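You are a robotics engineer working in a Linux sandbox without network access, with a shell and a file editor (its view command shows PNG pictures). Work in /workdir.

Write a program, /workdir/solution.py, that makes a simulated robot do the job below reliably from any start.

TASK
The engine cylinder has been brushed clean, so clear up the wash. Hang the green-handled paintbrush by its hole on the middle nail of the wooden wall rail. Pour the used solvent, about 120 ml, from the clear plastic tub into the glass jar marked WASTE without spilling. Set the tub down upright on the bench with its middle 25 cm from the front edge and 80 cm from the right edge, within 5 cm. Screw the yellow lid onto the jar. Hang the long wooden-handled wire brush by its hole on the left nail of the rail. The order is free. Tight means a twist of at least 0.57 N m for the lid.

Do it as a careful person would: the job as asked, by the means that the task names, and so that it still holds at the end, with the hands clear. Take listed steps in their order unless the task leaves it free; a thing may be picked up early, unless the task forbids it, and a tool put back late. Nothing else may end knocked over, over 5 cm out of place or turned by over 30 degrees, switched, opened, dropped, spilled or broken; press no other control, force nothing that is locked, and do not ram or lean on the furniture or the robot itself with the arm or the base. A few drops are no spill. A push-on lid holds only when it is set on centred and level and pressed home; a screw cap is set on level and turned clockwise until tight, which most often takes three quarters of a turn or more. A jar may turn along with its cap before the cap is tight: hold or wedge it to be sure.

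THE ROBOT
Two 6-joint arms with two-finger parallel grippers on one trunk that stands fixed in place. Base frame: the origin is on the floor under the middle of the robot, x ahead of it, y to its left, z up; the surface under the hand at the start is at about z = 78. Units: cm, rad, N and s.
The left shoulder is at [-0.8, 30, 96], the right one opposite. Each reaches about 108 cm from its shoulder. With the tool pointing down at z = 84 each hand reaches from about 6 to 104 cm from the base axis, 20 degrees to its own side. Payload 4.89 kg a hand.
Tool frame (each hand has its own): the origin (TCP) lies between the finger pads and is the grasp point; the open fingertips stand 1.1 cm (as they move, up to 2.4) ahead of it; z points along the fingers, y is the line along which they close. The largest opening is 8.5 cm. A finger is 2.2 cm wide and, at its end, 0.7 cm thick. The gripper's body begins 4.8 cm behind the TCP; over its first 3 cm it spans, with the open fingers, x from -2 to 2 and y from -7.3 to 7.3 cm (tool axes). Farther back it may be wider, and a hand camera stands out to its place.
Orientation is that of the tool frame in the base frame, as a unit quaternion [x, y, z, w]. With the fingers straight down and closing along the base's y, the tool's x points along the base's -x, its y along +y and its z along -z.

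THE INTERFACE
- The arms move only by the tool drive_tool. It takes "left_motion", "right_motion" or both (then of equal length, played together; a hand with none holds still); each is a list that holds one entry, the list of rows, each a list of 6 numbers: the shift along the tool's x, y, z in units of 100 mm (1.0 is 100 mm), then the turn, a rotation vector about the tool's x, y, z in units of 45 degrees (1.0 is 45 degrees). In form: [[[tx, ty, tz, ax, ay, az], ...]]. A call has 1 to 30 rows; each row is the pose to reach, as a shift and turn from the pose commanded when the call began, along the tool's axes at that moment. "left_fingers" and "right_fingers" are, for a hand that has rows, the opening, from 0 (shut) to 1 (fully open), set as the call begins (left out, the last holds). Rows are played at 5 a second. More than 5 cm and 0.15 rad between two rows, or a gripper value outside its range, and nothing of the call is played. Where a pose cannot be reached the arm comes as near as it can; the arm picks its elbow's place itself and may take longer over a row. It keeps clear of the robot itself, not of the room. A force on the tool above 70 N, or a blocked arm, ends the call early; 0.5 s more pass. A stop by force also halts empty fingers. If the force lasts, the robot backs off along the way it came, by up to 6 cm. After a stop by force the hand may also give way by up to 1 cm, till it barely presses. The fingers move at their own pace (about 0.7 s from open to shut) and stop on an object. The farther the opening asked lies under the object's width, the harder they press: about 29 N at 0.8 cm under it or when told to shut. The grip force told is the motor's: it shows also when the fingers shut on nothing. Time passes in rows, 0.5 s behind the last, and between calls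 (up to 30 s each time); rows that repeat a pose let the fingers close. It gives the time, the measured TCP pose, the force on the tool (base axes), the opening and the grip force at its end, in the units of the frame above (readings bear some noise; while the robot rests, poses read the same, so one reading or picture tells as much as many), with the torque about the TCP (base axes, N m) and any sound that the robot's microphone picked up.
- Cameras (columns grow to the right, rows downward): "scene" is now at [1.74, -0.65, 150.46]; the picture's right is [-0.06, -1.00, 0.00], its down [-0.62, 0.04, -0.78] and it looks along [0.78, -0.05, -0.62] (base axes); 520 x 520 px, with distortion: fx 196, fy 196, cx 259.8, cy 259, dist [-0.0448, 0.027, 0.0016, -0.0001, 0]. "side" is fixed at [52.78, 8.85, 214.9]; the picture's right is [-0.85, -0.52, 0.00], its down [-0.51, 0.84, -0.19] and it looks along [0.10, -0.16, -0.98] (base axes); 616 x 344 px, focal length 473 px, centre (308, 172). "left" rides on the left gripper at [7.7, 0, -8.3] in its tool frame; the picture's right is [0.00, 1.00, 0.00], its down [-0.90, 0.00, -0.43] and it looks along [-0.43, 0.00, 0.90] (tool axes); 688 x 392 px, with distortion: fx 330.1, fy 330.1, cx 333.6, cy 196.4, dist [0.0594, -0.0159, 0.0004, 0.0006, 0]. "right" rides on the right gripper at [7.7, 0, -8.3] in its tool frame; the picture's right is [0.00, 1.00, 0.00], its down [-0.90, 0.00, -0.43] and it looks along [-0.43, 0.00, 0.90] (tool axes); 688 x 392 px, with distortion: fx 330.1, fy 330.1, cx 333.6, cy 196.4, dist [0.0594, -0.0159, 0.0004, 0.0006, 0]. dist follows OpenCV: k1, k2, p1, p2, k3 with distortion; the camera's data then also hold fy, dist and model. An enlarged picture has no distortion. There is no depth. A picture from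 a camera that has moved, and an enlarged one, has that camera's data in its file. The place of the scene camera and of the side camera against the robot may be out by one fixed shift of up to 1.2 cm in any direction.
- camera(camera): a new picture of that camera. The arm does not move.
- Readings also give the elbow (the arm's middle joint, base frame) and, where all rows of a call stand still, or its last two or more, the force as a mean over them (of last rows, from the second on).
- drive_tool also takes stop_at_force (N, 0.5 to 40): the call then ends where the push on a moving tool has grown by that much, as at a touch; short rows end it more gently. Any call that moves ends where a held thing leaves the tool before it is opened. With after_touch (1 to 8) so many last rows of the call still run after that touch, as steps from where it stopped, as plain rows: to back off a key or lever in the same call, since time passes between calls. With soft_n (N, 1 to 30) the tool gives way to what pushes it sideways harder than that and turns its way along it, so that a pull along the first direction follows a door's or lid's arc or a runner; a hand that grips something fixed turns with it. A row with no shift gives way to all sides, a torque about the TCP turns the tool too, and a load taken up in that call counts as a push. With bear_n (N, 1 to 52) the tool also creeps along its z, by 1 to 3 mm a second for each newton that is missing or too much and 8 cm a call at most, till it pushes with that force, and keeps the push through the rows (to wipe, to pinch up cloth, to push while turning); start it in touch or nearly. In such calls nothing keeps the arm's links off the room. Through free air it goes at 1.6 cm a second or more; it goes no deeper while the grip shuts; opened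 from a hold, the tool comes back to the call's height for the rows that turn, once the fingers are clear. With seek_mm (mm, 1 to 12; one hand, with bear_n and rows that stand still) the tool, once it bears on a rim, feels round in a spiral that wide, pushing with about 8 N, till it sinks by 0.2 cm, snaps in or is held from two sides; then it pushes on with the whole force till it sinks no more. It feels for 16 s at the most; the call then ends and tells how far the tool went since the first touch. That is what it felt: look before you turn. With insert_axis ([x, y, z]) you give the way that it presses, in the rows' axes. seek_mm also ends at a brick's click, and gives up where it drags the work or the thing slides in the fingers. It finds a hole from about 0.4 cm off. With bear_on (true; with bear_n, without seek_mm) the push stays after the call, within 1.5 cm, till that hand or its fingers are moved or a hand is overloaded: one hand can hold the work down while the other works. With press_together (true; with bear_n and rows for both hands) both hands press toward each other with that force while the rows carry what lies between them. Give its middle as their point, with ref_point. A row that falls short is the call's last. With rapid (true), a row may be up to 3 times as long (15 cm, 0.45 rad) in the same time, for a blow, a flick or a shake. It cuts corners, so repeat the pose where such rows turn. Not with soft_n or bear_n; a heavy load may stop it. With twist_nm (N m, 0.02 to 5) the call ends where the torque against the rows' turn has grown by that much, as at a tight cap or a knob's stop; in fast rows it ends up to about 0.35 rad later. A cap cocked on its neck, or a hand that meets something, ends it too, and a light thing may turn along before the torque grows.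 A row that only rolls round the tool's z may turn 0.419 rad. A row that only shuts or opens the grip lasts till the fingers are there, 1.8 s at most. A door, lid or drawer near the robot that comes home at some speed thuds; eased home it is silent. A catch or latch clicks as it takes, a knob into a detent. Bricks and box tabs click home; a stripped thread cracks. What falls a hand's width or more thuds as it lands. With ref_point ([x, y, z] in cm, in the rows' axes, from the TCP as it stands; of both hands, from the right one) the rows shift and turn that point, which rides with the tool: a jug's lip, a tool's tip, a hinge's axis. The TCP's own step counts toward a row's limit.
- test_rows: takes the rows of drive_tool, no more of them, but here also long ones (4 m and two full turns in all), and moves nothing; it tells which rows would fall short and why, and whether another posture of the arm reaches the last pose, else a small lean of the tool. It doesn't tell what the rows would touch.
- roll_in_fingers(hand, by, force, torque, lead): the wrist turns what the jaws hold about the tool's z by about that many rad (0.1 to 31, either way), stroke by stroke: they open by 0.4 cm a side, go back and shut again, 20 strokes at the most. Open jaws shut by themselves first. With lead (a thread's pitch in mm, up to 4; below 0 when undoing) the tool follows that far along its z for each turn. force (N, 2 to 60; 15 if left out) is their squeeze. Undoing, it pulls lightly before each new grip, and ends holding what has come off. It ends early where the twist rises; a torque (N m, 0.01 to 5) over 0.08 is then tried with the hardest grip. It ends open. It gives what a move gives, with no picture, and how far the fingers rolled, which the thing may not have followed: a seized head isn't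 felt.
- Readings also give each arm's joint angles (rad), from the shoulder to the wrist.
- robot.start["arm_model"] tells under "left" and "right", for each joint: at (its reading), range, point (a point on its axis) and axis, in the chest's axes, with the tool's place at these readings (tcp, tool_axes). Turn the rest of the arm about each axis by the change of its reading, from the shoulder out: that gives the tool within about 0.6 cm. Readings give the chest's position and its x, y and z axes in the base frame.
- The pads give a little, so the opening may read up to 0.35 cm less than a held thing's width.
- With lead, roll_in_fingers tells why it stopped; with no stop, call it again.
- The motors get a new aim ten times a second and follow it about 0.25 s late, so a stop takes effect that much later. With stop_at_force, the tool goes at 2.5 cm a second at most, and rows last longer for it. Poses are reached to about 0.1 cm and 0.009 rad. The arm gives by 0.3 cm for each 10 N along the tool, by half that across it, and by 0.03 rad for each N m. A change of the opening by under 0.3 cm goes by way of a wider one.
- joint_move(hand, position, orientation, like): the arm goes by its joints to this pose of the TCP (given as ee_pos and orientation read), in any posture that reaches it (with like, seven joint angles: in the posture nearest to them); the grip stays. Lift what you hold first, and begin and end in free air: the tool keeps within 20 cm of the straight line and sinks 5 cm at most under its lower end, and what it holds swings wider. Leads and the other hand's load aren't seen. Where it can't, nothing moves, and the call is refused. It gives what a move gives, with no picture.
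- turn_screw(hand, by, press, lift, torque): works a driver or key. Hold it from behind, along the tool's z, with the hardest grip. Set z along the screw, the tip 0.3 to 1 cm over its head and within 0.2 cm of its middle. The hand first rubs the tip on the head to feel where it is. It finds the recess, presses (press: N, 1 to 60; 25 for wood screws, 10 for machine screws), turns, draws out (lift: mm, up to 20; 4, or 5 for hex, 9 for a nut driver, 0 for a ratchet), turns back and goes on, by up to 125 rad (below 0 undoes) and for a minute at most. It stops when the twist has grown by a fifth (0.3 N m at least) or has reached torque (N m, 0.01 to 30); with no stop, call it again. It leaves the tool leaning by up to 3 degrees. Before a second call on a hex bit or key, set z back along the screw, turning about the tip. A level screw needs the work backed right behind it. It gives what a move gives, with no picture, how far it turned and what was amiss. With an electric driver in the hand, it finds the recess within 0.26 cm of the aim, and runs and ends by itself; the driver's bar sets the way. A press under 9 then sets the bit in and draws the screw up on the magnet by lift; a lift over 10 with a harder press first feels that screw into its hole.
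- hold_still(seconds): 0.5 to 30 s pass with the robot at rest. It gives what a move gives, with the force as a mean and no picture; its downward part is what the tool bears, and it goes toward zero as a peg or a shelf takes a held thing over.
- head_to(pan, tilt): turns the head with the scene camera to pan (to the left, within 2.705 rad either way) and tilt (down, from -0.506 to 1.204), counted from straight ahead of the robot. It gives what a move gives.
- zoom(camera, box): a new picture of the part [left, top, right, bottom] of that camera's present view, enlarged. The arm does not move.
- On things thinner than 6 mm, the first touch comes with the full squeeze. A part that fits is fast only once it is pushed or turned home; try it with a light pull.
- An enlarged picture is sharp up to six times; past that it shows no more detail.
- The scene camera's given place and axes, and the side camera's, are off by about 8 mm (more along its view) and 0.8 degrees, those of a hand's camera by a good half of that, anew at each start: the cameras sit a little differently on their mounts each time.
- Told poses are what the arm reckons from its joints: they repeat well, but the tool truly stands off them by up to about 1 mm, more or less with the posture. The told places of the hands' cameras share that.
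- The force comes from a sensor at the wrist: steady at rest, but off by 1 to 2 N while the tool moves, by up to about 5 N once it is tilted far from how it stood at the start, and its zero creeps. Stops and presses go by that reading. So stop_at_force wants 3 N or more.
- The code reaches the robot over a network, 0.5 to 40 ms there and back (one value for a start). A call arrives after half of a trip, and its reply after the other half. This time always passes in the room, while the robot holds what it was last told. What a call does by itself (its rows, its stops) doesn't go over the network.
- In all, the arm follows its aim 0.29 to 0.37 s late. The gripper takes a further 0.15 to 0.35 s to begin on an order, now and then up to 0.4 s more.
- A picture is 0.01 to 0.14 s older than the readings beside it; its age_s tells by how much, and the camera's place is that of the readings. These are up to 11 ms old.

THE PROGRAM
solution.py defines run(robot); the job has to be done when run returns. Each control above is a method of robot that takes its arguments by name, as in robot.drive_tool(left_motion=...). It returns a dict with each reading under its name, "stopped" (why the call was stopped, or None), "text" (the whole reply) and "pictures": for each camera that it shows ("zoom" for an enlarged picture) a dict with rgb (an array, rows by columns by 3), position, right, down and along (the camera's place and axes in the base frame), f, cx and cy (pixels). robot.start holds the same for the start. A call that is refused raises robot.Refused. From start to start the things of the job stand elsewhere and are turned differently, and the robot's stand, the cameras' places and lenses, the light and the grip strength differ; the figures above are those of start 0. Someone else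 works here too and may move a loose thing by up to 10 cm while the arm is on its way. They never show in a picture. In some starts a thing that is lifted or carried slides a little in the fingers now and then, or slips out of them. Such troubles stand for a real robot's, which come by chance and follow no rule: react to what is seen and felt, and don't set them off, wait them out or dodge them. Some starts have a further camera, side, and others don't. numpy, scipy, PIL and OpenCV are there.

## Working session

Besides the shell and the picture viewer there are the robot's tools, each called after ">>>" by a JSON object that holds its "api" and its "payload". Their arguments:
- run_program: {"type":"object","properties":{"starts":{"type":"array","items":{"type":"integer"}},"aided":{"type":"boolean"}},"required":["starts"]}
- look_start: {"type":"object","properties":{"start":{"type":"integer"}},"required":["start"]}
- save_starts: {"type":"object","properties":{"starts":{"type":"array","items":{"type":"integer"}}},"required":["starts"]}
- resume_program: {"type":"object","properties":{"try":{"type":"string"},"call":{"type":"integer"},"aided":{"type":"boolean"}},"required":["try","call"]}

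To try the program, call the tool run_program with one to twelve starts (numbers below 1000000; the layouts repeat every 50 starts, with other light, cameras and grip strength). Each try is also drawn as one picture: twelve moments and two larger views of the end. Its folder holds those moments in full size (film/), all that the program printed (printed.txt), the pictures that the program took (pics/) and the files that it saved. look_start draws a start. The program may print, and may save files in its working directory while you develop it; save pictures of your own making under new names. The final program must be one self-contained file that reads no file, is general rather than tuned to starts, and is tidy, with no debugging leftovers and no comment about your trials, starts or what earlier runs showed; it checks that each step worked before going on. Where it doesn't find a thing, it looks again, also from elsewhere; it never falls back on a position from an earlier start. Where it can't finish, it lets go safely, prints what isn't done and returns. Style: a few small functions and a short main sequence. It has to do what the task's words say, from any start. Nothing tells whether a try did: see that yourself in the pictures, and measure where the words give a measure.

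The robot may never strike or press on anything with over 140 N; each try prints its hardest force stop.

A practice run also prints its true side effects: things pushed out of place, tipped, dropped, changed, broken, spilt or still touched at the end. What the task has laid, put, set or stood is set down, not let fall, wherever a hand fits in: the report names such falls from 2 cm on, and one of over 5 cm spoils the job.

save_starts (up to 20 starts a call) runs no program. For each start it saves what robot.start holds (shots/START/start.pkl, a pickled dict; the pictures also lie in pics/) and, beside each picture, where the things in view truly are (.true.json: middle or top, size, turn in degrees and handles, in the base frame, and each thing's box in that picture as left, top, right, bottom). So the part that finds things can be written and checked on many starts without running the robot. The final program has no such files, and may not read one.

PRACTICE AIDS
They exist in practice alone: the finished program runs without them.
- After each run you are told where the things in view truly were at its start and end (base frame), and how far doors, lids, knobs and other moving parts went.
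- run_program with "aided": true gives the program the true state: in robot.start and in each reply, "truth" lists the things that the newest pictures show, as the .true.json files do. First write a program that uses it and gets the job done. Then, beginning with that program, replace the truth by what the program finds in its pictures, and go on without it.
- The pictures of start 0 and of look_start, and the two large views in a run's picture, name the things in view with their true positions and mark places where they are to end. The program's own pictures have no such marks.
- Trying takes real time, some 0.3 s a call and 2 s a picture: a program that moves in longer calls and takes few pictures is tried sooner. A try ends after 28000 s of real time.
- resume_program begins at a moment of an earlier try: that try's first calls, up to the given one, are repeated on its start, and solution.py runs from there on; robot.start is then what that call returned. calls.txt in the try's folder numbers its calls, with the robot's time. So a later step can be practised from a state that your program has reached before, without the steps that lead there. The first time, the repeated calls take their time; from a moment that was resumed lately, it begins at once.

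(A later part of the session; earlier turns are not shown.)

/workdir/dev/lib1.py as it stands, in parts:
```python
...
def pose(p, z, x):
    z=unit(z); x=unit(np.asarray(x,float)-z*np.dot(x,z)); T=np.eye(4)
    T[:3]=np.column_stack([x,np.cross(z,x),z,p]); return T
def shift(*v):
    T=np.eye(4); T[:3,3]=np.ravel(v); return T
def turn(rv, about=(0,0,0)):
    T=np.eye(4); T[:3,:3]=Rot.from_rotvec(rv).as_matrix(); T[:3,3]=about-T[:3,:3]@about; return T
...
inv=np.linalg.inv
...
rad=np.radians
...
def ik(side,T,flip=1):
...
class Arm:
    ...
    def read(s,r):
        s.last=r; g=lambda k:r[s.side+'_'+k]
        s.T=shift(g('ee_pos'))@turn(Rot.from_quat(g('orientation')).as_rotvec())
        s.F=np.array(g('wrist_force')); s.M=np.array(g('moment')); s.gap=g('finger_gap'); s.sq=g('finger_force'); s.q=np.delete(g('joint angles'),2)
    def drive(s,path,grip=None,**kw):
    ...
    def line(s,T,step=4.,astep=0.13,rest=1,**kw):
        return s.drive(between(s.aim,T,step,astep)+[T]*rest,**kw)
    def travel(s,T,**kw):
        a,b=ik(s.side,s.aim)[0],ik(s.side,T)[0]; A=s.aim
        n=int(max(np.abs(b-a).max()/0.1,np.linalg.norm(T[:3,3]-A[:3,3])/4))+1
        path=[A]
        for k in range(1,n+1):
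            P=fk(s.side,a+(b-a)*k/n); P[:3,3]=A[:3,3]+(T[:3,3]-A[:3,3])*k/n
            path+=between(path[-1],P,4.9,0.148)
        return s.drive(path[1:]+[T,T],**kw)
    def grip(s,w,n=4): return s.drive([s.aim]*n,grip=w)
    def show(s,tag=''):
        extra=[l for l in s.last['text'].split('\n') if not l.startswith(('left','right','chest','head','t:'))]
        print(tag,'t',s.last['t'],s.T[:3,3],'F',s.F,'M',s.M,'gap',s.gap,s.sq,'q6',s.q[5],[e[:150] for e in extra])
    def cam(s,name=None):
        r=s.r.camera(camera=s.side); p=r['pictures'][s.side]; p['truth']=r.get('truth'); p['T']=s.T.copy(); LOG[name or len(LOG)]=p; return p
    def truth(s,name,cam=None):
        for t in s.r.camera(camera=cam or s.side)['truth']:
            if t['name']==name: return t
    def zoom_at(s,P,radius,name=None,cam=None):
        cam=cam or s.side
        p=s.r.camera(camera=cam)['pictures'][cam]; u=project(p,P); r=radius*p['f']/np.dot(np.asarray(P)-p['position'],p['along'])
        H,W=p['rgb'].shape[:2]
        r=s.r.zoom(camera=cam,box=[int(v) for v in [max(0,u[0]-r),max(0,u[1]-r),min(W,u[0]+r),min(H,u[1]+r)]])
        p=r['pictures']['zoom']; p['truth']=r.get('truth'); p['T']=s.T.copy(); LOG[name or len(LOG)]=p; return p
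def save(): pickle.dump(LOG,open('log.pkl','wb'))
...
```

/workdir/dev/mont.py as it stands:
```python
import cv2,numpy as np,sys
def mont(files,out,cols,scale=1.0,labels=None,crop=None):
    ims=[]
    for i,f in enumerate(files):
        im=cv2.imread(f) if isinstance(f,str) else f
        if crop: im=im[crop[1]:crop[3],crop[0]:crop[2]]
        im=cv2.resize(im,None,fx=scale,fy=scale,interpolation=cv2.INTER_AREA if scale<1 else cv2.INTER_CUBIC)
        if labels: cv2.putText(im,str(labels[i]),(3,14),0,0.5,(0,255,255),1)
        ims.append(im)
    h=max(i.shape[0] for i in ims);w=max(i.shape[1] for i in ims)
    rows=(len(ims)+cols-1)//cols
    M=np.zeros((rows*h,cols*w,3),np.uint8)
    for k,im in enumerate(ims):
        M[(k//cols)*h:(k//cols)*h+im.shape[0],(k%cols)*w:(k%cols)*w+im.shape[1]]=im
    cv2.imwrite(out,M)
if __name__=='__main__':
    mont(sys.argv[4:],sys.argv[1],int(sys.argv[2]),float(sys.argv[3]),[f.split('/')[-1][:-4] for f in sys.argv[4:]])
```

View /workdir/start0/pics/000_scene.png

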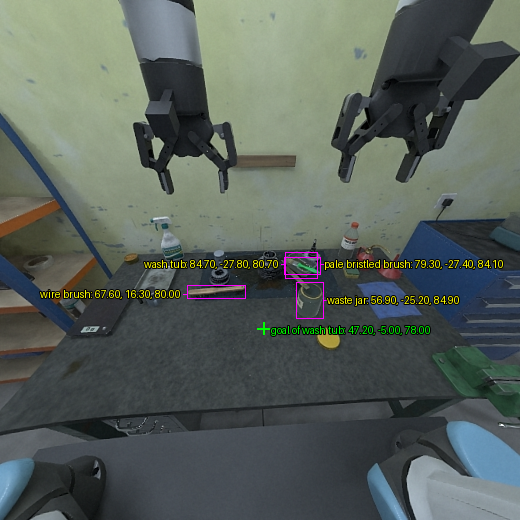

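```bash
cd /workdir; ls runs/016_start0 runs/016_start0/film runs/016_start0/pics; cat runs/016_start0/printed.txt | cut -c1-260; cd dev; rm -f /tmp/a.png; python -c "
import pickle
from mont import mont
L=pickle.load(open('../runs/016_start0/log.pkl','rb'))
print(L.keys())
L2=pickle.load(open('../runs/015_start0/log.pkl','rb'))
print(L2.keys())
mont([v['rgb'][...,::-1] for v in L.values()]+[L2[max(L2)]['rgb'][...,::-1]],'/tmp/a.png',2,1)
"
```

```text
runs/016_start0:
calls.txt
film
film.png
log.pkl
pics
printed.txt
solution.py

runs/016_start0/film:
00_32s.png
01_38s.png
02_43s.png
03_62s.png
04_68s.png
05_73s.png
06_79s.png
07_85s.png
08_91s.png
09_103s.png
10_111s.png
11_113s.png

runs/016_start0/pics:
050_right.json
050_right.png
051_right.json
051_right.png
057_right.json
057_right.png
059_right.json
059_right.png
060_right.json
060_right.png
065_right.json
065_right.png
071_right.json
071_right.png
073_right.json
073_right.png
074_right.json
074_right.png
079_right.json
079_right.png
085_right.json
085_right.png
087_right.json
087_right.png
088_right.json
088_right.png
093_right.json
093_right.png
    [85.2, -28.1, 80.7] -143.0 0 [78.0, 83.5]
down t 66.0 [ 79.47 -32.44  82.86] F [0. 0. 0.] M [ 0.   -0.01  0.01] gap 3.0 0.0 q6 -2.269 []
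grip t 68.0 [ 79.61 -32.37  83.17] F [0.  0.6 3.9] M [ 0.49 -0.61  0.03] gap 0.43 26.0 q6 -2.274 []
    [85.3, -28.0, 80.9] -143.0 1 [78.0, 83.8]
up t 71.1 [ 79.46 -32.46  85.89] F [ 0.1  0.2 -2.3] M [-0.11  0.11  0.01] gap 0.29 24.4 q6 -2.269 []
    [85.0, -28.2, 82.9] -143.0 7 [79.3, 86.6]
    [85.3, -28.0, 80.7] -143.0 0 [78.0, 83.5]
down t 83.3 [ 79.55 -32.36  84.3 ] F [ 0.3 -0.3  0. ] M [0.03 0.04 0.02] gap 3.0 0.2 q6 -2.267 []
grip t 85.4 [ 79.59 -32.35  84.35] F [ 0.7 -0.2  1.2] M [ 0.27 -0.23  0.01] gap 0.43 26.1 q6 -2.269 []
    [85.4, -28.0, 80.8] -143.0 0 [78.0, 83.6]
up t 88.5 [ 79.56 -32.38  87.32] F [-0.3 -0.3 -2.1] M [-0.04  0.06  0.  ] gap 0.29 24.5 q6 -2.265 []
    [85.1, -28.2, 82.8] -143.0 8 [79.1, 86.6]
    [85.3, -28.0, 80.7] -143.0 0 [78.0, 83.5]
down t 101.4 [ 79.49 -32.41  82.81] F [ 0.5 -0.4  0.2] M [0.07 0.04 0.  ] gap 3.0 0.1 q6 -2.232 []
grip t 103.4 [ 79.57 -32.41  83.12] F [1.  0.4 3.5] M [ 0.5  -0.49  0.02] gap 0.92 29.1 q6 -2.239 []
    [85.2, -28.1, 80.9] -143.0 1 [78.0, 83.8]
up t 106.5 [ 79.51 -32.41  85.92] F [ 0.7 -0.2  2. ] M [ 0.32 -0.2   0.02] gap 0.32 24.1 q6 -2.236 []
    [84.8, -28.4, 82.3] -143.0 13 [77.9, 86.7]
    [85.2, -28.2, 80.7] -143.0 0 [78.0, 83.5]
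dict_keys([0, 1, 2])
dict_keys([0, 1, 2, 3, 4])
```

View /tmp/a.png

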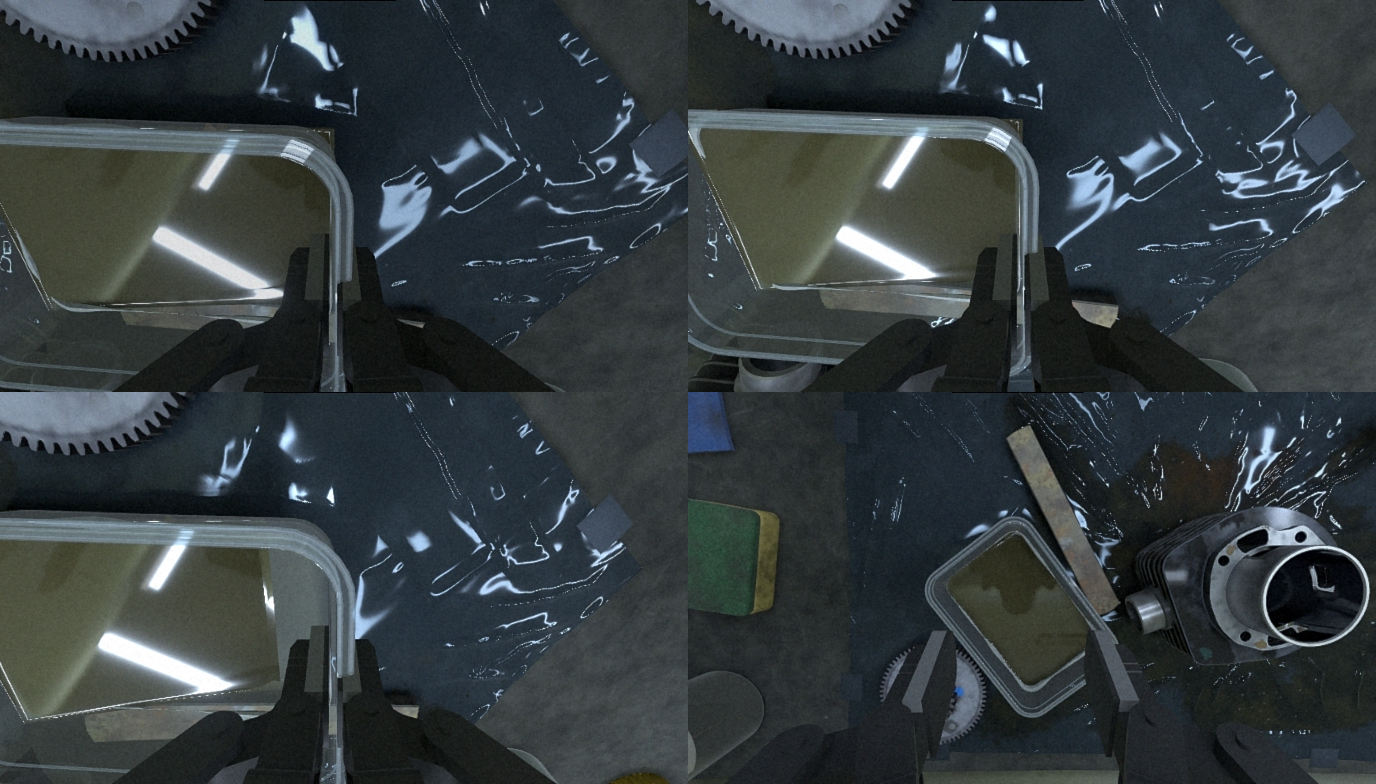

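```bash
cd /workdir/dev; cat > e11.py <<'EOF'
def run(robot):
    R=Arm(robot,'right'); L=Arm(robot,'left')
    def tub():
        t=R.truth('wash tub'); print('   ',t); return shift(*t['centre'][:2],83.5)@turn(Z*rad(t['yaw']+180))
    B=tub()
    H=pose([-7.2,0,0],-Z,-Y)@turn(X*rad(8))@shift(0,0,2.5-2.4)
    G=B@H
    R.travel(shift(0,0,7)@G,grip=3); R.line(G,step=0.4,stop_at_force=5); R.show('down')
    R.grip(0); R.show('grip'); R.line(shift(0,0,3)@G,step=0.4,rest=4); R.show('up'); tub(); R.cam()
    R.line(shift(0,0,18)@G,step=1.5,rest=1)
    J=np.array([56.9,-25.2,91.8])
    lip=shift(6.9,4.6,0)@turn(Z*rad(45))
    def at(hd,th):
        th=rad(th); h=max(5.5*np.cos(th),1)+1.2
        return shift(J)@turn(Z*rad(hd))@shift(-1,0,h)@turn(Y*th)@inv(lip)@H
    for hd in range(-180,180,20):
        Q=np.array([np.r_[ik('right',at(hd,t))] for t in range(0,101,10)])
        print(hd,Q[0,3:],Q[-1,3:],Q[:,4].min().round(2),Q[:,4].max().round(2))
    hd=20
    R.line(shift(0,0,3)@at(hd,0),step=1.5,astep=0.08); R.line(at(hd,0),step=1); R.cam(); R.show('over')
    R.drive([at(hd,t) for t in np.arange(0,25,2.5)])
    for a in range(25,100,15):
        R.drive([at(hd,t) for t in np.arange(a+1,a+15.1,1)]); R.show(str(a+15)); R.cam(); R.zoom_at(J+Z*5,16,cam='scene')
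    R.read(robot.hold_still(seconds=3)); R.show('held'); tub(); print(R.truth('waste jar','scene'))
    R.drive([at(hd,t) for t in np.arange(100,-1,-5)]); R.read(robot.hold_still(seconds=1)); R.show('back'); R.cam()
    D=shift(47.2,-5,83.5)@turn(Z*rad(0))@H
    R.line(shift(0,0,18)@D); R.line(shift(0,0,2)@D); R.line(shift(0,0,-1)@D,step=0.3,stop_at_force=4); R.show('set'); R.grip(3); R.line(shift(0,0,15)@R.aim,step=1); tub()
    save()
EOF
cat lib1.py e11.py > ../solution.py
```

```text
(no output)
```

>>> {"api": "resume_program", "payload": {"try": "015_start0", "call": 40, "aided": true}}

```text
start 0: the program ran to its end; ended at 125 s after 44 calls; force stops 0; side effects: none; picture: runs/017_start0/film.png
truly, at the start (base frame, cm): pale bristled brush middle [79.3, -27.4, 84.1], turned 54.0 degrees; middle nail top [99.5, -7.0, 130.4], turned -90.0 degrees; wash tub middle [84.7, -27.8, 80.7], turned -144.0 degrees; waste jar middle [56.9, -25.2, 84.9], turned 166.0 degrees; wash bench top [62.2, -5.0, 78.0], turned -90.0 degrees; wire brush middle [67.6, 16.3, 80.0], turned 94.0 degrees; left nail top [99.5, 4.0, 130.4], turned -90.0 degrees
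truly, at the end (base frame, cm): pale bristled brush middle [99.6, -7.1, 122.8], turned -176.0 degrees; middle nail top [99.5, -7.0, 130.4], turned -90.0 degrees; wash tub middle [47.5, -4.4, 80.7], turned -180.0 degrees; waste jar middle [56.9, -25.2, 84.9], turned 166.0 degrees; wash bench top [62.2, -5.0, 78.0], turned -90.0 degrees; wire brush middle [67.6, 16.3, 80.0], turned 94.0 degrees; left nail top [99.5, 4.0, 130.4], turned -90.0 degrees; lid middle [42.0, -30.0, 78.7], turned -90.0 degrees
40 [ 1.91  1.7   0.34 29.93] [-0.04  1.05 -0.84  3.21] 1.03 1.7
-20 [ 2.    1.71 -0.03 35.87] [-0.23  1.28 -0.82  0.28] 1.27 1.71
0 [ 2.07  1.7  -0.46 41.51] [-0.31  1.51 -0.8  -0.59] 1.5 1.7
20 [ 2.1   1.65 -0.95 45.95] [-0.18  1.74 -0.78  0.64] 1.65 1.75
40 [ 2.11  1.58 -1.49 48.2 ] [-0.01  1.99 -0.76  3.9 ] 1.58 2.0
60 [ 2.1   1.51 -2.02 47.73] [ 0.13  2.25 -0.74  9.03] 1.51 2.27
80 [ 2.08  1.46 -2.47 44.71] [ 0.24  2.52 -0.69 15.66] 1.46 2.55
100 [ 2.04  1.44 -2.86 39.86] [ 0.23  2.84 -0.56 22.84] 1.44 2.87
120 [ 1.98  1.43  3.1  34.1 ] [ 4.82  3.03  1.58 31.03] 1.43 3.03
140 [ 1.9   1.44  2.8  28.27] [ 4.51  2.58  2.22 46.2 ] 1.44 2.58
160 [ 1.82  1.46  2.53 23.  ] [ 4.6   1.96  2.31 54.68] 1.46 1.96
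over t 81.9 [ 41.28 -23.79  98.36] F [-0.6 -0.1 -1.4] M [0.06 0.02 0.01] gap 0.29 24.2 q6 -0.958 []
40 t 88.2 [ 44.17 -22.79 105.55] F [ 2.2 -0.6 -1.7] M [ 0.15  0.34 -0.1 ] gap 0.29 24.3 q6 -0.883 []
55 t 92.0 [ 46.59 -21.9  106.91] F [ 3.1 -0.2 -0.9] M [ 0.07  0.28 -0.12] gap 0.29 24.5 q6 -0.853 []
70 t 95.8 [ 49.35 -20.87 107.25] F [ 4.2 -0.4 -0.1] M [ 0.1   0.14 -0.23] gap 0.29 23.8 q6 -0.833 []
85 t 99.6 [ 52.55 -19.71 107.14] F [ 5.1 -0.5 -0.3] M [ 0.07  0.05 -0.3 ] gap 0.29 23.9 q6 -0.803 []
100 t 103.4 [ 56.09 -18.15 106.45] F [ 22.4  20.2 -20.8] M [ 0.97 -0.56  0.16] gap 0.53 26.8 q6 -0.806 ['the right forearm leant on something, up to 36 N', 'hardest press of base, trunk or arm so far: 35 N']
held t 107.1 [ 55.92 -18.45 106.7 ] F [10.3  3.6 -9.5] M [ 0.63 -0.44 -0.08] gap 0.36 23.3 q6 -0.798 ['the right forearm leant on something, up to 32 N', 'hardest press of base, trunk or arm so far: 35 N']
    {'name': 'wash tub', 'centre': [54.9, -23.7, 101.3], 'size': [15.0, 10.2, 5.5], 'yaw': 105.0, 'tilt': 97, 'foot_top_z': [92.1, 110.5]}
{'name': 'waste jar', 'centre': [56.9, -25.2, 84.9], 'size': [10.0, 10.0, 13.8], 'yaw': 166.0, 'tilt': 0, 'foot_top_z': [78.0, 91.8]}
back t 113.6 [ 41.28 -23.75  98.36] F [-0.6  0.  -0.4] M [ 0.   -0.06  0.01] gap 0.29 23.5 q6 -0.949 ['hardest press of base, trunk or arm so far: 35 N']
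set t 119.6 [40.07 -5.   83.  ] F [-0.6  0.4  0.8] M [-0.04 -0.07  0.  ] gap 0.29 24.1 q6 -0.977 ['hardest press of base, trunk or arm so far: 35 N', "stopped in row 10 (right hand): the force on the tool changed by as much as was asked; the commanded pose now lies on the row's line, as far along as "]
    {'name': 'wash tub', 'centre': [47.5, -4.4, 80.7], 'size': [15.0, 10.2, 5.5], 'yaw': -180.0, 'tilt': 0, 'foot_top_z': [78.0, 83.5]}
```

```bash
cd /workdir/dev; cat ../runs/017_start0/printed.txt | cut -c1-200 | head -30; rm -f /tmp/a.png; python -c "
import pickle
from mont import mont
L=pickle.load(open('../runs/017_start0/log.pkl','rb'))
print(L.keys())
mont([v['rgb'][...,::-1] for v in L.values()],'/tmp/a.png',4,0.6)
"
```

```text
    {'name': 'wash tub', 'centre': [85.2, -28.1, 80.7], 'size': [15.0, 10.2, 5.5], 'yaw': -143.0, 'tilt': 0, 'foot_top_z': [78.0, 83.5]}
down t 66.0 [ 79.51 -32.43  83.4 ] F [-0.5  0.1  0. ] M [-0.02 -0.07 -0.01] gap 3.0 0.0 q6 -2.295 []
grip t 68.1 [ 79.51 -32.43  83.4 ] F [-0.2  0.   0.1] M [-0.09  0.03  0.  ] gap 0.29 24.5 q6 -2.293 []
up t 71.1 [ 79.48 -32.46  86.38] F [-0.4  0.  -2.1] M [-0.08  0.   -0.01] gap 0.29 24.3 q6 -2.293 []
    {'name': 'wash tub', 'centre': [85.4, -27.9, 83.9], 'size': [15.0, 10.2, 5.5], 'yaw': -143.0, 'tilt': 1, 'foot_top_z': [81.0, 86.8]}
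-180 [ 1.74  1.48  2.27 18.75] [ 4.66  1.24  2.37 57.66] 1.24 1.48
-160 [ 1.68  1.51  2.01 15.84] [ 4.62  0.66  2.44 53.26] 0.66 1.51
-140 [ 1.64  1.54  1.76 14.45] [ 4.61  0.26  2.64 43.21] 0.26 1.54
-120 [ 1.64  1.58  1.5  14.68] [-0.25  0.1  -1.63 26.72] 0.1 1.58
-100 [ 1.68  1.62  1.24 16.51] [ 0.24  0.34 -1.01 21.72] 0.31 1.62
-80 [ 1.74  1.65  0.96 19.83] [ 0.21  0.59 -0.91 14.42] 0.56 1.65
-60 [ 1.83  1.68  0.66 24.42] [ 0.1   0.82 -0.87  8.03] 0.8 1.68
-40 [ 1.91  1.7   0.34 29.93] [-0.04  1.05 -0.84  3.21] 1.03 1.7
-20 [ 2.    1.71 -0.03 35.87] [-0.23  1.28 -0.82  0.28] 1.27 1.71
0 [ 2.07  1.7  -0.46 41.51] [-0.31  1.51 -0.8  -0.59] 1.5 1.7
20 [ 2.1   1.65 -0.95 45.95] [-0.18  1.74 -0.78  0.64] 1.65 1.75
40 [ 2.11  1.58 -1.49 48.2 ] [-0.01  1.99 -0.76  3.9 ] 1.58 2.0
60 [ 2.1   1.51 -2.02 47.73] [ 0.13  2.25 -0.74  9.03] 1.51 2.27
80 [ 2.08  1.46 -2.47 44.71] [ 0.24  2.52 -0.69 15.66] 1.46 2.55
100 [ 2.04  1.44 -2.86 39.86] [ 0.23  2.84 -0.56 22.84] 1.44 2.87
120 [ 1.98  1.43  3.1  34.1 ] [ 4.82  3.03  1.58 31.03] 1.43 3.03
140 [ 1.9   1.44  2.8  28.27] [ 4.51  2.58  2.22 46.2 ] 1.44 2.58
160 [ 1.82  1.46  2.53 23.  ] [ 4.6   1.96  2.31 54.68] 1.46 1.96
over t 81.9 [ 41.28 -23.79  98.36] F [-0.6 -0.1 -1.4] M [0.06 0.02 0.01] gap 0.29 24.2 q6 -0.958 []
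40 t 88.2 [ 44.17 -22.79 105.55] F [ 2.2 -0.6 -1.7] M [ 0.15  0.34 -0.1 ] gap 0.29 24.3 q6 -0.883 []
55 t 92.0 [ 46.59 -21.9  106.91] F [ 3.1 -0.2 -0.9] M [ 0.07  0.28 -0.12] gap 0.29 24.5 q6 -0.853 []
70 t 95.8 [ 49.35 -20.87 107.25] F [ 4.2 -0.4 -0.1] M [ 0.1   0.14 -0.23] gap 0.29 23.8 q6 -0.833 []
85 t 99.6 [ 52.55 -19.71 107.14] F [ 5.1 -0.5 -0.3] M [ 0.07  0.05 -0.3 ] gap 0.29 23.9 q6 -0.803 []
100 t 103.4 [ 56.09 -18.15 106.45] F [ 22.4  20.2 -20.8] M [ 0.97 -0.56  0.16] gap 0.53 26.8 q6 -0.806 ['the right forearm leant on something, up to 36 N', 'hardest press of base, trunk or arm so far:
held t 107.1 [ 55.92 -18.45 106.7 ] F [10.3  3.6 -9.5] M [ 0.63 -0.44 -0.08] gap 0.36 23.3 q6 -0.798 ['the right forearm leant on something, up to 32 N', 'hardest press of base, trunk or arm so far: 3
dict_keys([0, 1, 2, 3, 4, 5, 6, 7, 8, 9, 10, 11, 12])
```

View /tmp/a.png

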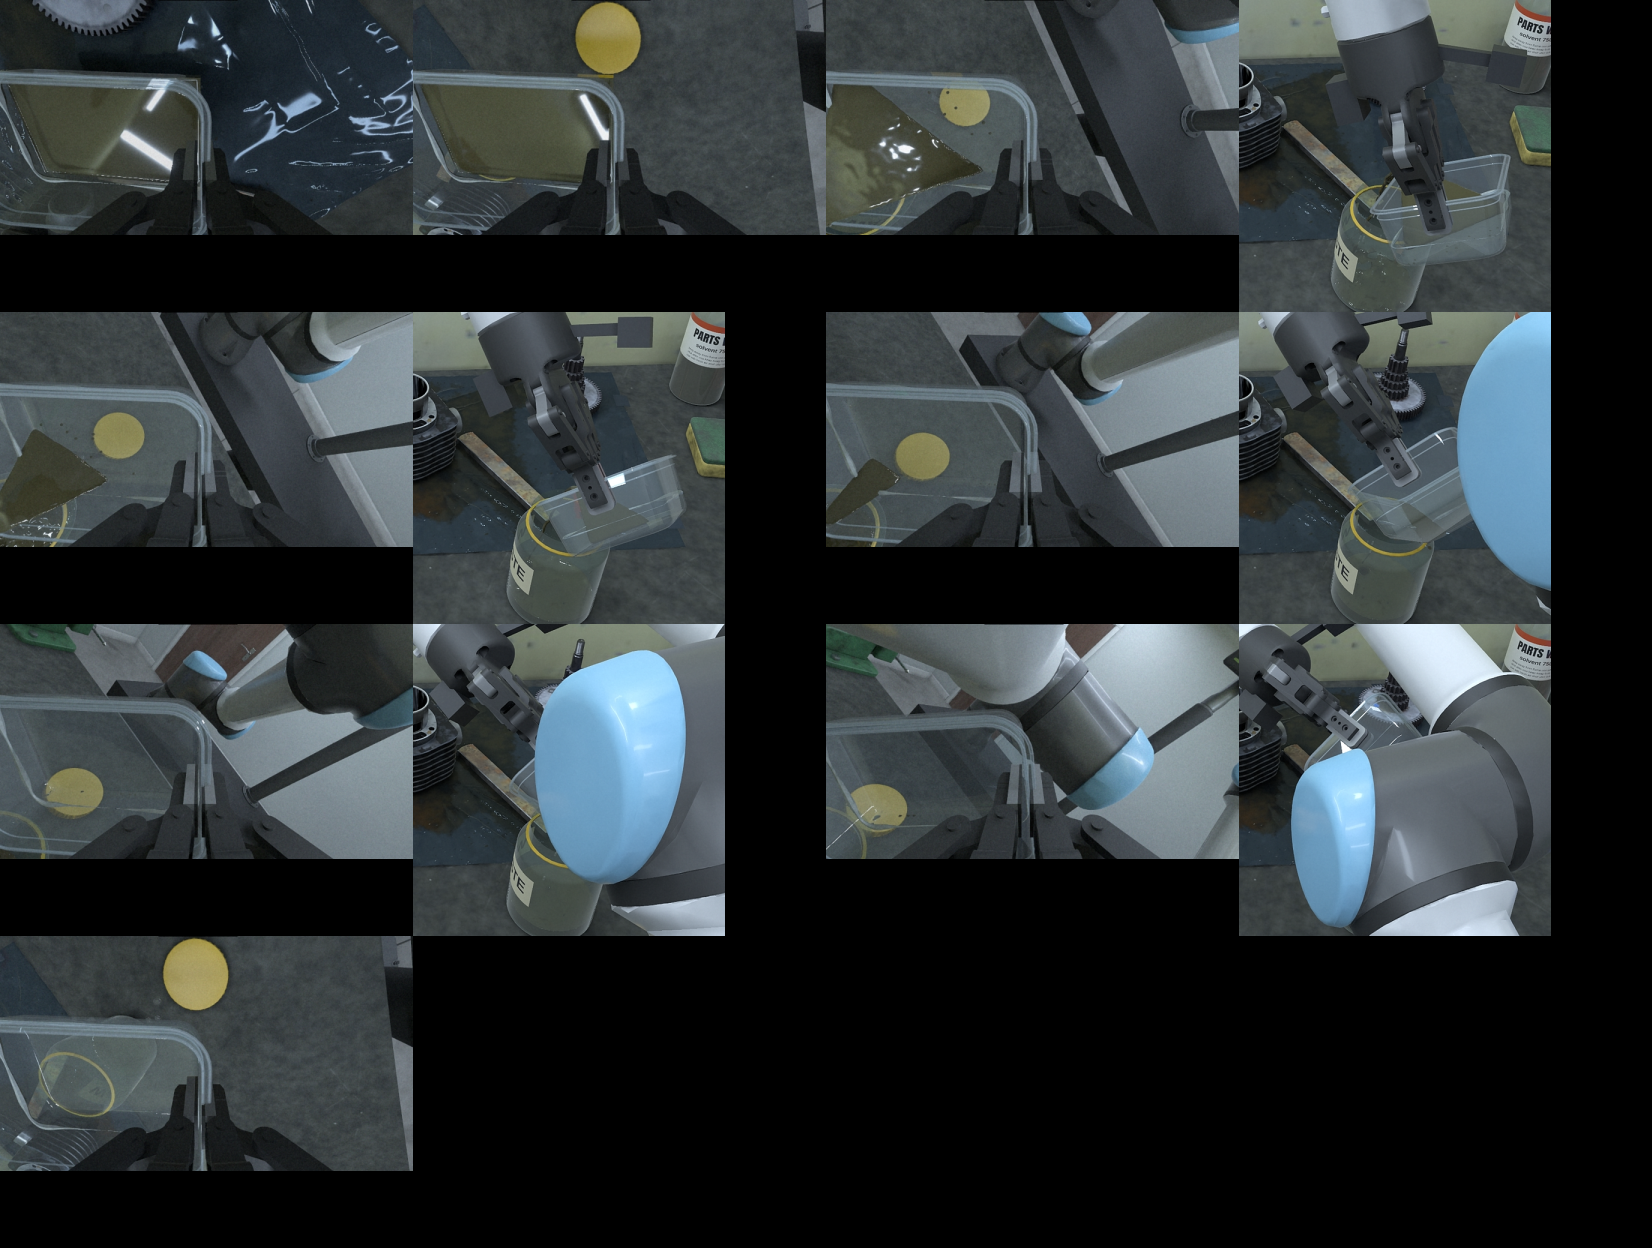

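```bash
cd /workdir; sed -n '/^def run/,$p' runs/012_start1/solution.py; echo ------; sed -n '/^def run/,$p' runs/011_start0/solution.py; tail -30 runs/011_start0/printed.txt | cut -c1-170; echo -----; sed -n '/^def run/,$p' runs/014_start0/solution.py; echo; sed -n '/^def run/,$p' runs/009_start0/solution.py
```

```text
def run(robot):
    R=Arm(robot,'right'); L=Arm(robot,'left')
    tr={t['name']:t for t in robot.start['truth']}
    o=np.array(tr['middle nail']['top'])-[99.5,-2,130.4]
    lid=np.array([42,-25,78.75])+o
    L.travel(view([52,35,78],-Z,55,-X)); L.cam('survey_l')
    R.travel(view([52,-35,78],-Z,55,-X)); R.cam('survey_r')
    LOG['scene']=robot.camera(camera='scene')['pictures']['scene']
    R.travel(view([42,-70,78],-Z,50,-X)); R.cam('edge')
    for A,sg in ((R,1),(L,-1)):
        b=np.arctan2(lid[1]+42*sg,lid[0]-6)-sg*0.25
        for i,(roll,tilt,d,side) in enumerate([(0,(0,-0.45),45,0),(0,(0.45,-0.2),28,14),(0,(-0.45,-0.2),28,-14),(1.9,(0,-0.15),28,0),(-1.9,(0,-0.15),28,0)]):
            T=turn(Z*b)@turn([*tilt,0])@down([0,0,0])@turn(Z*roll)
            T=shift(lid-apply(T@CAM,[side,0,d]))@T
            A.travel(T); print(A.side,i,T[:3,3],A.T[:3,3]-T[:3,3],A.q,A.last['stopped'])
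            A.zoom_at(lid,6,f'cal_{A.side}{i}')
        if sg==1:
            R.travel(view(np.array(tr['waste jar']['centre'])+[0,0,5.5],-Z,25,-X)); R.cam('jar')
            R.travel(view(tr['pale bristled brush']['centre'],-Z,28,-X)); R.cam('paint')
        A.travel(view([45,-35*sg,78],-Z,55,-X))
    L.travel(view(tr['wire brush']['centre'],-Z,35,-X)); L.cam('wire')
    n=np.array(tr['middle nail']['top'])
    L.travel(view(n,unit([1,-0.3,0]),32,Y+Z*0.8)); L.show(); L.cam('rail')
    L.zoom_at(n+[-2,0,0.5],3,'nail')
    save()
------
def run(robot):
    R=Arm(robot,'right'); L=Arm(robot,'left')
    def tt(c='left'):
        tr={t['name']:t for t in robot.camera(camera=c)['truth']}
        print('    ',tr['waste jar']['centre'],tr['waste jar']['yaw'],(tr['waste jar']['yaw']-tr['lid']['yaw']-83)%360); return tr
    J=np.array([56.9,-25.25,0])
    R.grip(8.5); R.line(shift(0,0,3)@R.aim,step=0.5)
    T=down(J+[0,0,95]); T=T@turn(Z*(-2.95-ik('right',T)[0][5]))
    R.line(T,grip=4.2,rest=4); R.show('over')
    A=T
    def press(f):
        nonlocal A
        for k in range(3):
            d=np.array([R.F[0]*0.012,R.F[1]*0.012,(R.F[2]-f)*0.025]); A=shift(d)@A
            R.line(A,step=0.3,rest=2); R.aim=A
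        R.show('press')
    press(35)
    for k in range(1):
        P=[A@turn(Z*0.14*i) for i in range(1,29)]; R.drive(P); R.aim=A=P[-1]; R.show('turn'); tt()
    press(60)
    for k in range(8):
        P=[A@turn(Z*0.05*i) for i in (1,2,3)]; R.drive(P); R.aim=A=P[-1]; R.show('turn'); tt()
    R.line(shift(0,0,4)@R.aim,step=0.4); R.show('lift'); tt()
    save()
over t 36.9 [ 56.89 -25.22  94.91] F [ 0.   0.4 -0.1] M [-0.07 -0.01  0.01] gap 4.2 0.0 q6 -2.95 []
press t 41.8 [ 56.92 -25.23  94.52] F [-3.2 -1.1 30.6] M [-0.14  0.16 -0.01] gap 4.51 7.1 q6 -2.95 []
turn t 48.0 [ 56.93 -25.32  94.29] F [-1.8 -3.7 26. ] M [-0.18  0.4   0.09] gap 4.44 6.3 q6 0.969 []
     [56.9, -25.3, 84.9] 166.0 223.0
press t 52.9 [ 56.88 -25.36  94.19] F [-4.6 -2.2 55.3] M [-0.14  0.49  0.  ] gap 4.75 17.1 q6 0.965 []
turn t 54.8 [ 56.86 -25.36  94.13] F [-4.8 -2.7 54.6] M [-0.11  0.4   0.1 ] gap 4.88 18.0 q6 1.114 []
     [57.0, -25.3, 84.9] 166.0 232.0
turn t 56.0 [ 56.86 -25.33  94.13] F [-4.5 -4.3 53.2] M [-0.08  0.35  0.1 ] gap 4.84 17.0 q6 1.265 []
     [57.0, -25.3, 84.9] 166.0 240.0
turn t 57.3 [ 56.88 -25.31  94.12] F [-6.  -2.3 54.1] M [0.   0.48 0.34] gap 4.88 17.6 q6 1.4 []
     [57.0, -25.3, 84.9] 165.0 247.0
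turn t 58.7 [ 56.82 -25.31  94.11] F [-6.1 -3.1 53.3] M [0.04 0.33 0.68] gap 4.88 17.2 q6 1.543 []
     [57.0, -25.3, 84.9] 165.0 255.0
turn t 60.0 [ 56.85 -25.25  94.11] F [-5.7 -0.3 53. ] M [0.05 0.19 0.82] gap 4.88 17.9 q6 1.693 []
     [57.1, -25.2, 84.9] 162.0 260.0
turn t 61.3 [ 56.94 -25.12  94.11] F [-3.3  3.3 50.9] M [-0.04 -0.21  0.65] gap 4.8 16.3 q6 1.845 []
     [57.4, -25.1, 84.9] 154.0 260.0
turn t 62.5 [ 57.16 -25.13  94.11] F [ 1.4  3.1 49.4] M [-0.15 -0.61  0.67] gap 4.8 15.1 q6 1.995 []
     [57.6, -25.2, 84.9] 146.0 260.0
turn t 63.8 [ 57.34 -25.26  94.08] F [ 5.4 -0.2 48.5] M [-0.46 -0.67  0.68] gap 4.8 16.1 q6 2.152 []
     [57.8, -25.4, 84.9] 138.0 260.0
lift t 65.9 [ 56.83 -25.37  94.47] F [ 0.1 -0.2 -0.2] M [0.02 0.   0.01] gap 5.04 0.0 q6 2.164 ['stopped in row 8 (right hand): the held thing left the tool; the commande
     [57.8, -25.5, 84.9] 137.0 260.0
-----
def run(robot):
    R=Arm(robot,'right'); L=Arm(robot,'left')
    tr={t['name']:t for t in robot.start['truth']}
    nd=np.array([np.cos(rad(10)),0,-np.sin(rad(10))])
    L.travel(down([38,50,125]))
    for A,name,nail,s0,sh,ztip,op,sg in ((R,'pale bristled brush','middle nail',-0.9,-7.55,83.75,3,1),(L,'wire brush','left nail',-5.3,-12.25,80.0,5,-1)):
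        t=tr[name]; d=heading(rad(t['yaw'])); c=np.array(t['centre']); p=c+d*s0; p[2]=ztip
        al=rad(7)
        G=down(p,-d)@turn(Y*al)@shift(0,0,-2.4)
        A.travel(shift(0,0,12)@G,grip=op); A.line(shift(0,0,2)@G,rest=3); A.cam()
        A.line(G,step=0.3,stop_at_force=5); A.show('down')
        A.grip(0); A.show('grip'); print(A.truth(name))
        A.line(shift(0,0,3)@A.aim,step=0.7,rest=3); A.show('up'); t=A.truth(name); print(t)
        hole=c+d*sh; hole[2]=84.1 if A is R else 81.4
        h=apply(inv(G),hole); print('hole',h)
        A.zoom_at(apply(A.T,h),1.2)
        A.line(shift(-10,0,30)@A.aim)
        H=pose(h,h-CAM[:3,3],X)
        tip=np.array(tr[nail]['top'])+[-2.15,0,0.45]
        N=pose(tip,nd,Z)@turn(Z*rad(-25*sg))
        A.travel(shift(0,0,7)@N@shift(0,0,-10)@inv(H)); A.zoom_at(apply(A.T,h),1.2)
        A.line(N@shift(0,0,-3)@inv(H),rest=4); A.show('pre'); A.cam(); A.zoom_at(apply(A.T,h),1.2)
        if A is R:
          for k in range(6):
            A.line(shift(0,0.04 if k<3 else -0.04,0)@A.aim,rest=3); p=A.zoom_at(apply(A.T,h),1.2); q=robot.hold_still(seconds=1); c=robot.camera(camera='left')
            print(A.aim[:3,3],A.T[:3,3],q['right_ee_pos'],p['position'],'L',q['left_ee_pos'],c['pictures']['left']['position'])
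          A.line(shift(-25,-30,0)@A.aim)
    save()

def run(robot):
    R=Arm(robot,'right'); L=Arm(robot,'left')
    def tt(c='left'):
        tr={t['name']:t for t in robot.camera(camera=c)['truth']}
        print('    ',[(n,tr[n]['centre'],tr[n]['yaw'],tr[n]['tilt']) for n in ('lid','waste jar') if n in tr]); return tr
    J=np.array([56.9,-25.2,0]); off=shift(-2.1,0,0)
    R.travel(down([42,-30,81.5])@off,grip=8.5); R.show()
    R.line(down([42,-30,79.4])@off,step=0.3,stop_at_force=10); R.show('down')
    R.grip(0); R.show('grip'); tt('right')
    R.line(shift(0,0,3)@R.aim,step=1); R.show('up'); tr=tt('right')
    rel=apply(inv(R.T),tr['lid']['centre']); print('rel',rel); off=shift(-rel[0],0,0)
    R.line(shift(0,0,15)@R.aim)
    T=down(J+[0,0,95]); T=T@turn(Z*(-2.95-ik('right',T)[0][5]))@off
    R.travel(T); R.show('over'); tt('right')
    h=unit(J-[6,42,0]+[0,10,0]); a=rad(40)
    G=pose(J+[0,0,84]-h*3.9,h*np.cos(a)-Z*np.sin(a),-Z)
    L.travel(shift(0,0,5)@shift(-h*10)@G); L.show('L')
    R.line(shift(0,0,-4)@R.aim,step=0.15,stop_at_force=6); R.show('set'); tt()
    c=apply(inv(off),[0,0,0])
    R.drive([R.aim@turn(Z*0.12*i,c) for i in range(1,29)],bear_n=6); R.show('turn'); tr=tt()
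    L.line(shift(-h*2)@G); L.line(shift(h*1)@G,step=0.15,stop_at_force=4); L.show('L touch'); print((L.T[:3,3]-J)@h); R.show()
    L.grip(0); L.show('L grip'); R.read(L.last); R.show(); tt()
    R.drive([R.aim@turn(Z*0.12*i,c) for i in range(1,7)],bear_n=6); R.show('turn'); tr=tt()
    for k in range(14):
        R.drive([R.aim@turn(Z*0.06*i,c) for i in (1,2,2,2)],bear_n=6); R.show('turn'); tt()
        if R.M[2]>1.2: break
    R.grip(8.5); R.show('open')
    R.line(shift(0,0,3)@R.aim,step=0.4); R.show('lift'); tt()
    L.grip(8.5); L.line(shift(-h*5)@L.aim); tt()
    save()
```

```bash
cd /workdir/dev; rm -f /tmp/a.png; python -c "
import pickle
from mont import mont
L=pickle.load(open('../runs/012_start22/log.pkl','rb'))
print(L.keys())
K=['survey_l','survey_r','edge','jar','paint','wire','rail','nail','cal_left1']
mont([L[k]['rgb'][...,::-1] for k in K],'/tmp/a.png',3,0.85,K)
"
```

```text
dict_keys(['survey_l', 'survey_r', 'scene', 'edge', 'cal_right0', 'cal_right1', 'cal_right2', 'cal_right3', 'cal_right4', 'jar', 'paint', 'cal_left0', 'cal_left1', 'cal_left2', 'cal_left3', 'cal_left4', 'wire', 'rail', 'nail'])
```

View /tmp/a.png

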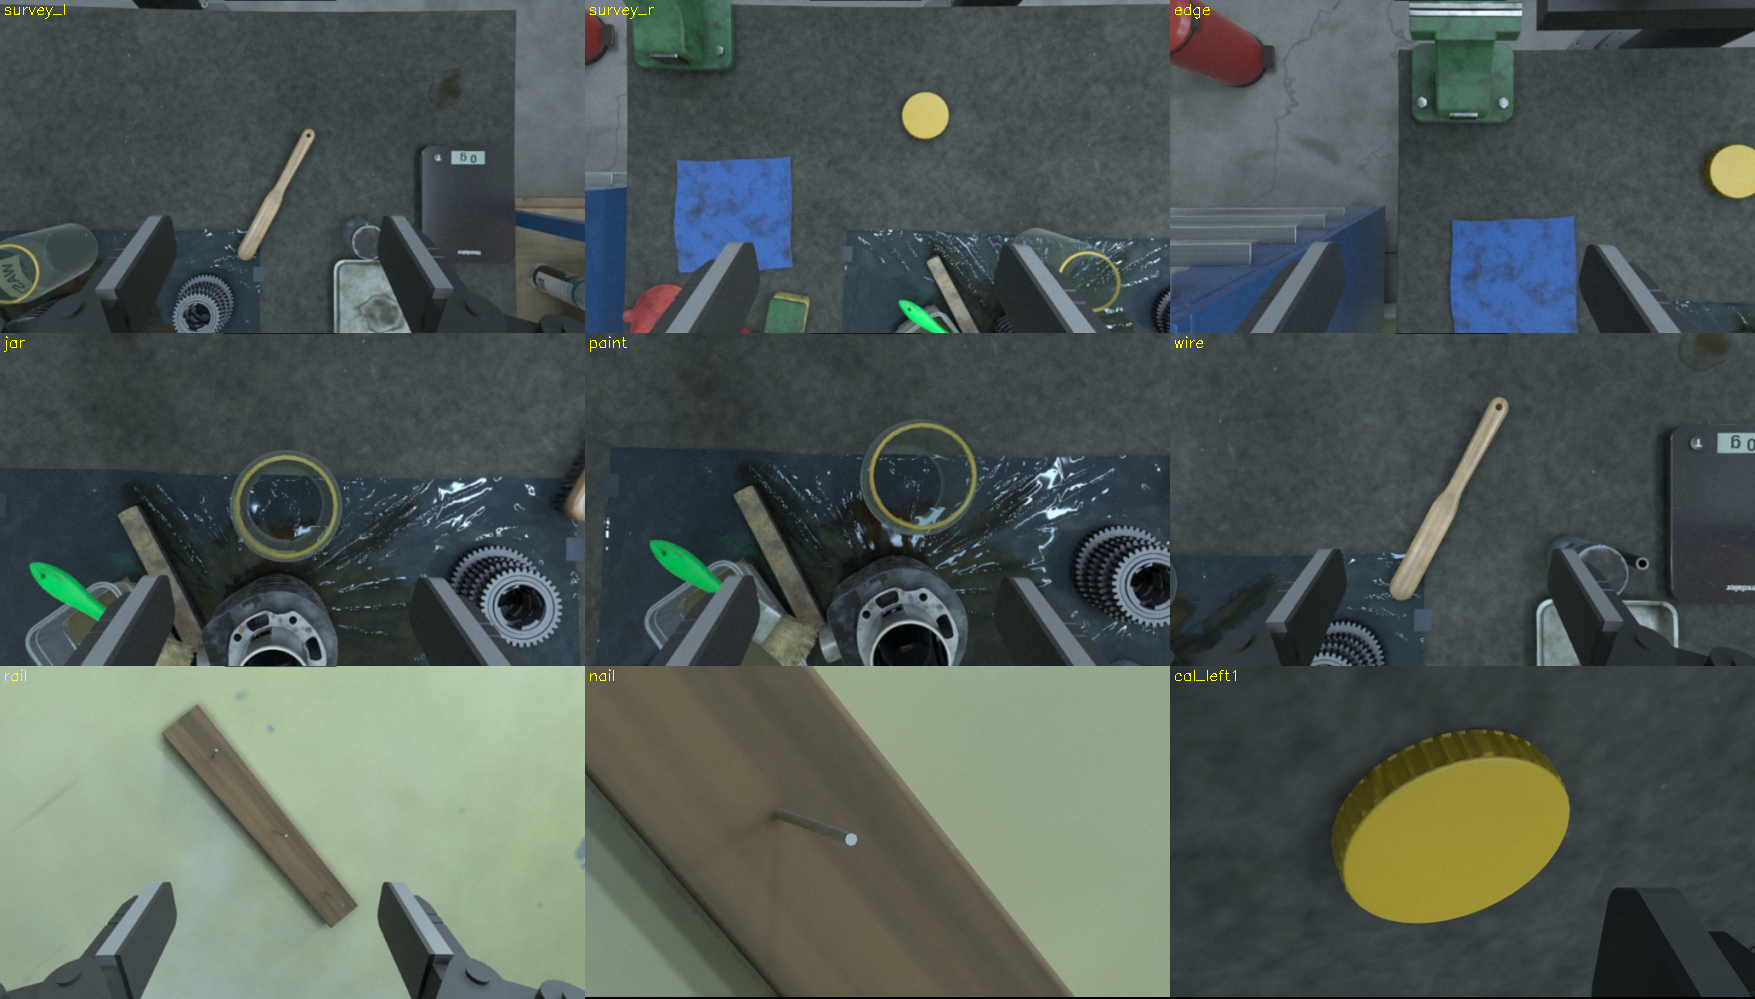

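```bash
cd /workdir/dev; rm -f /tmp/a.png; python -c "
import pickle
from mont import mont
L=pickle.load(open('../runs/014_start0/log.pkl','rb'))
L2=pickle.load(open('../runs/015_start0/log.pkl','rb'))
K=[0,1,2,3,4,11,12,13,14,15]
mont([L[k]['rgb'][...,::-1] for k in K]+[L2[k]['rgb'][...,::-1] for k in (1,3)],'/tmp/a.png',4,0.6,K+['in','hung'])
print([(k,L[k]['f']) for k in K])
"
```

```text
[(0, 330.1), (1, 1747.2), (2, 1745.2), (3, 330.1), (4, 1745.2), (11, 330.1), (12, 1565.4), (13, 1547.4), (14, 330.1), (15, 1547.4)]
```

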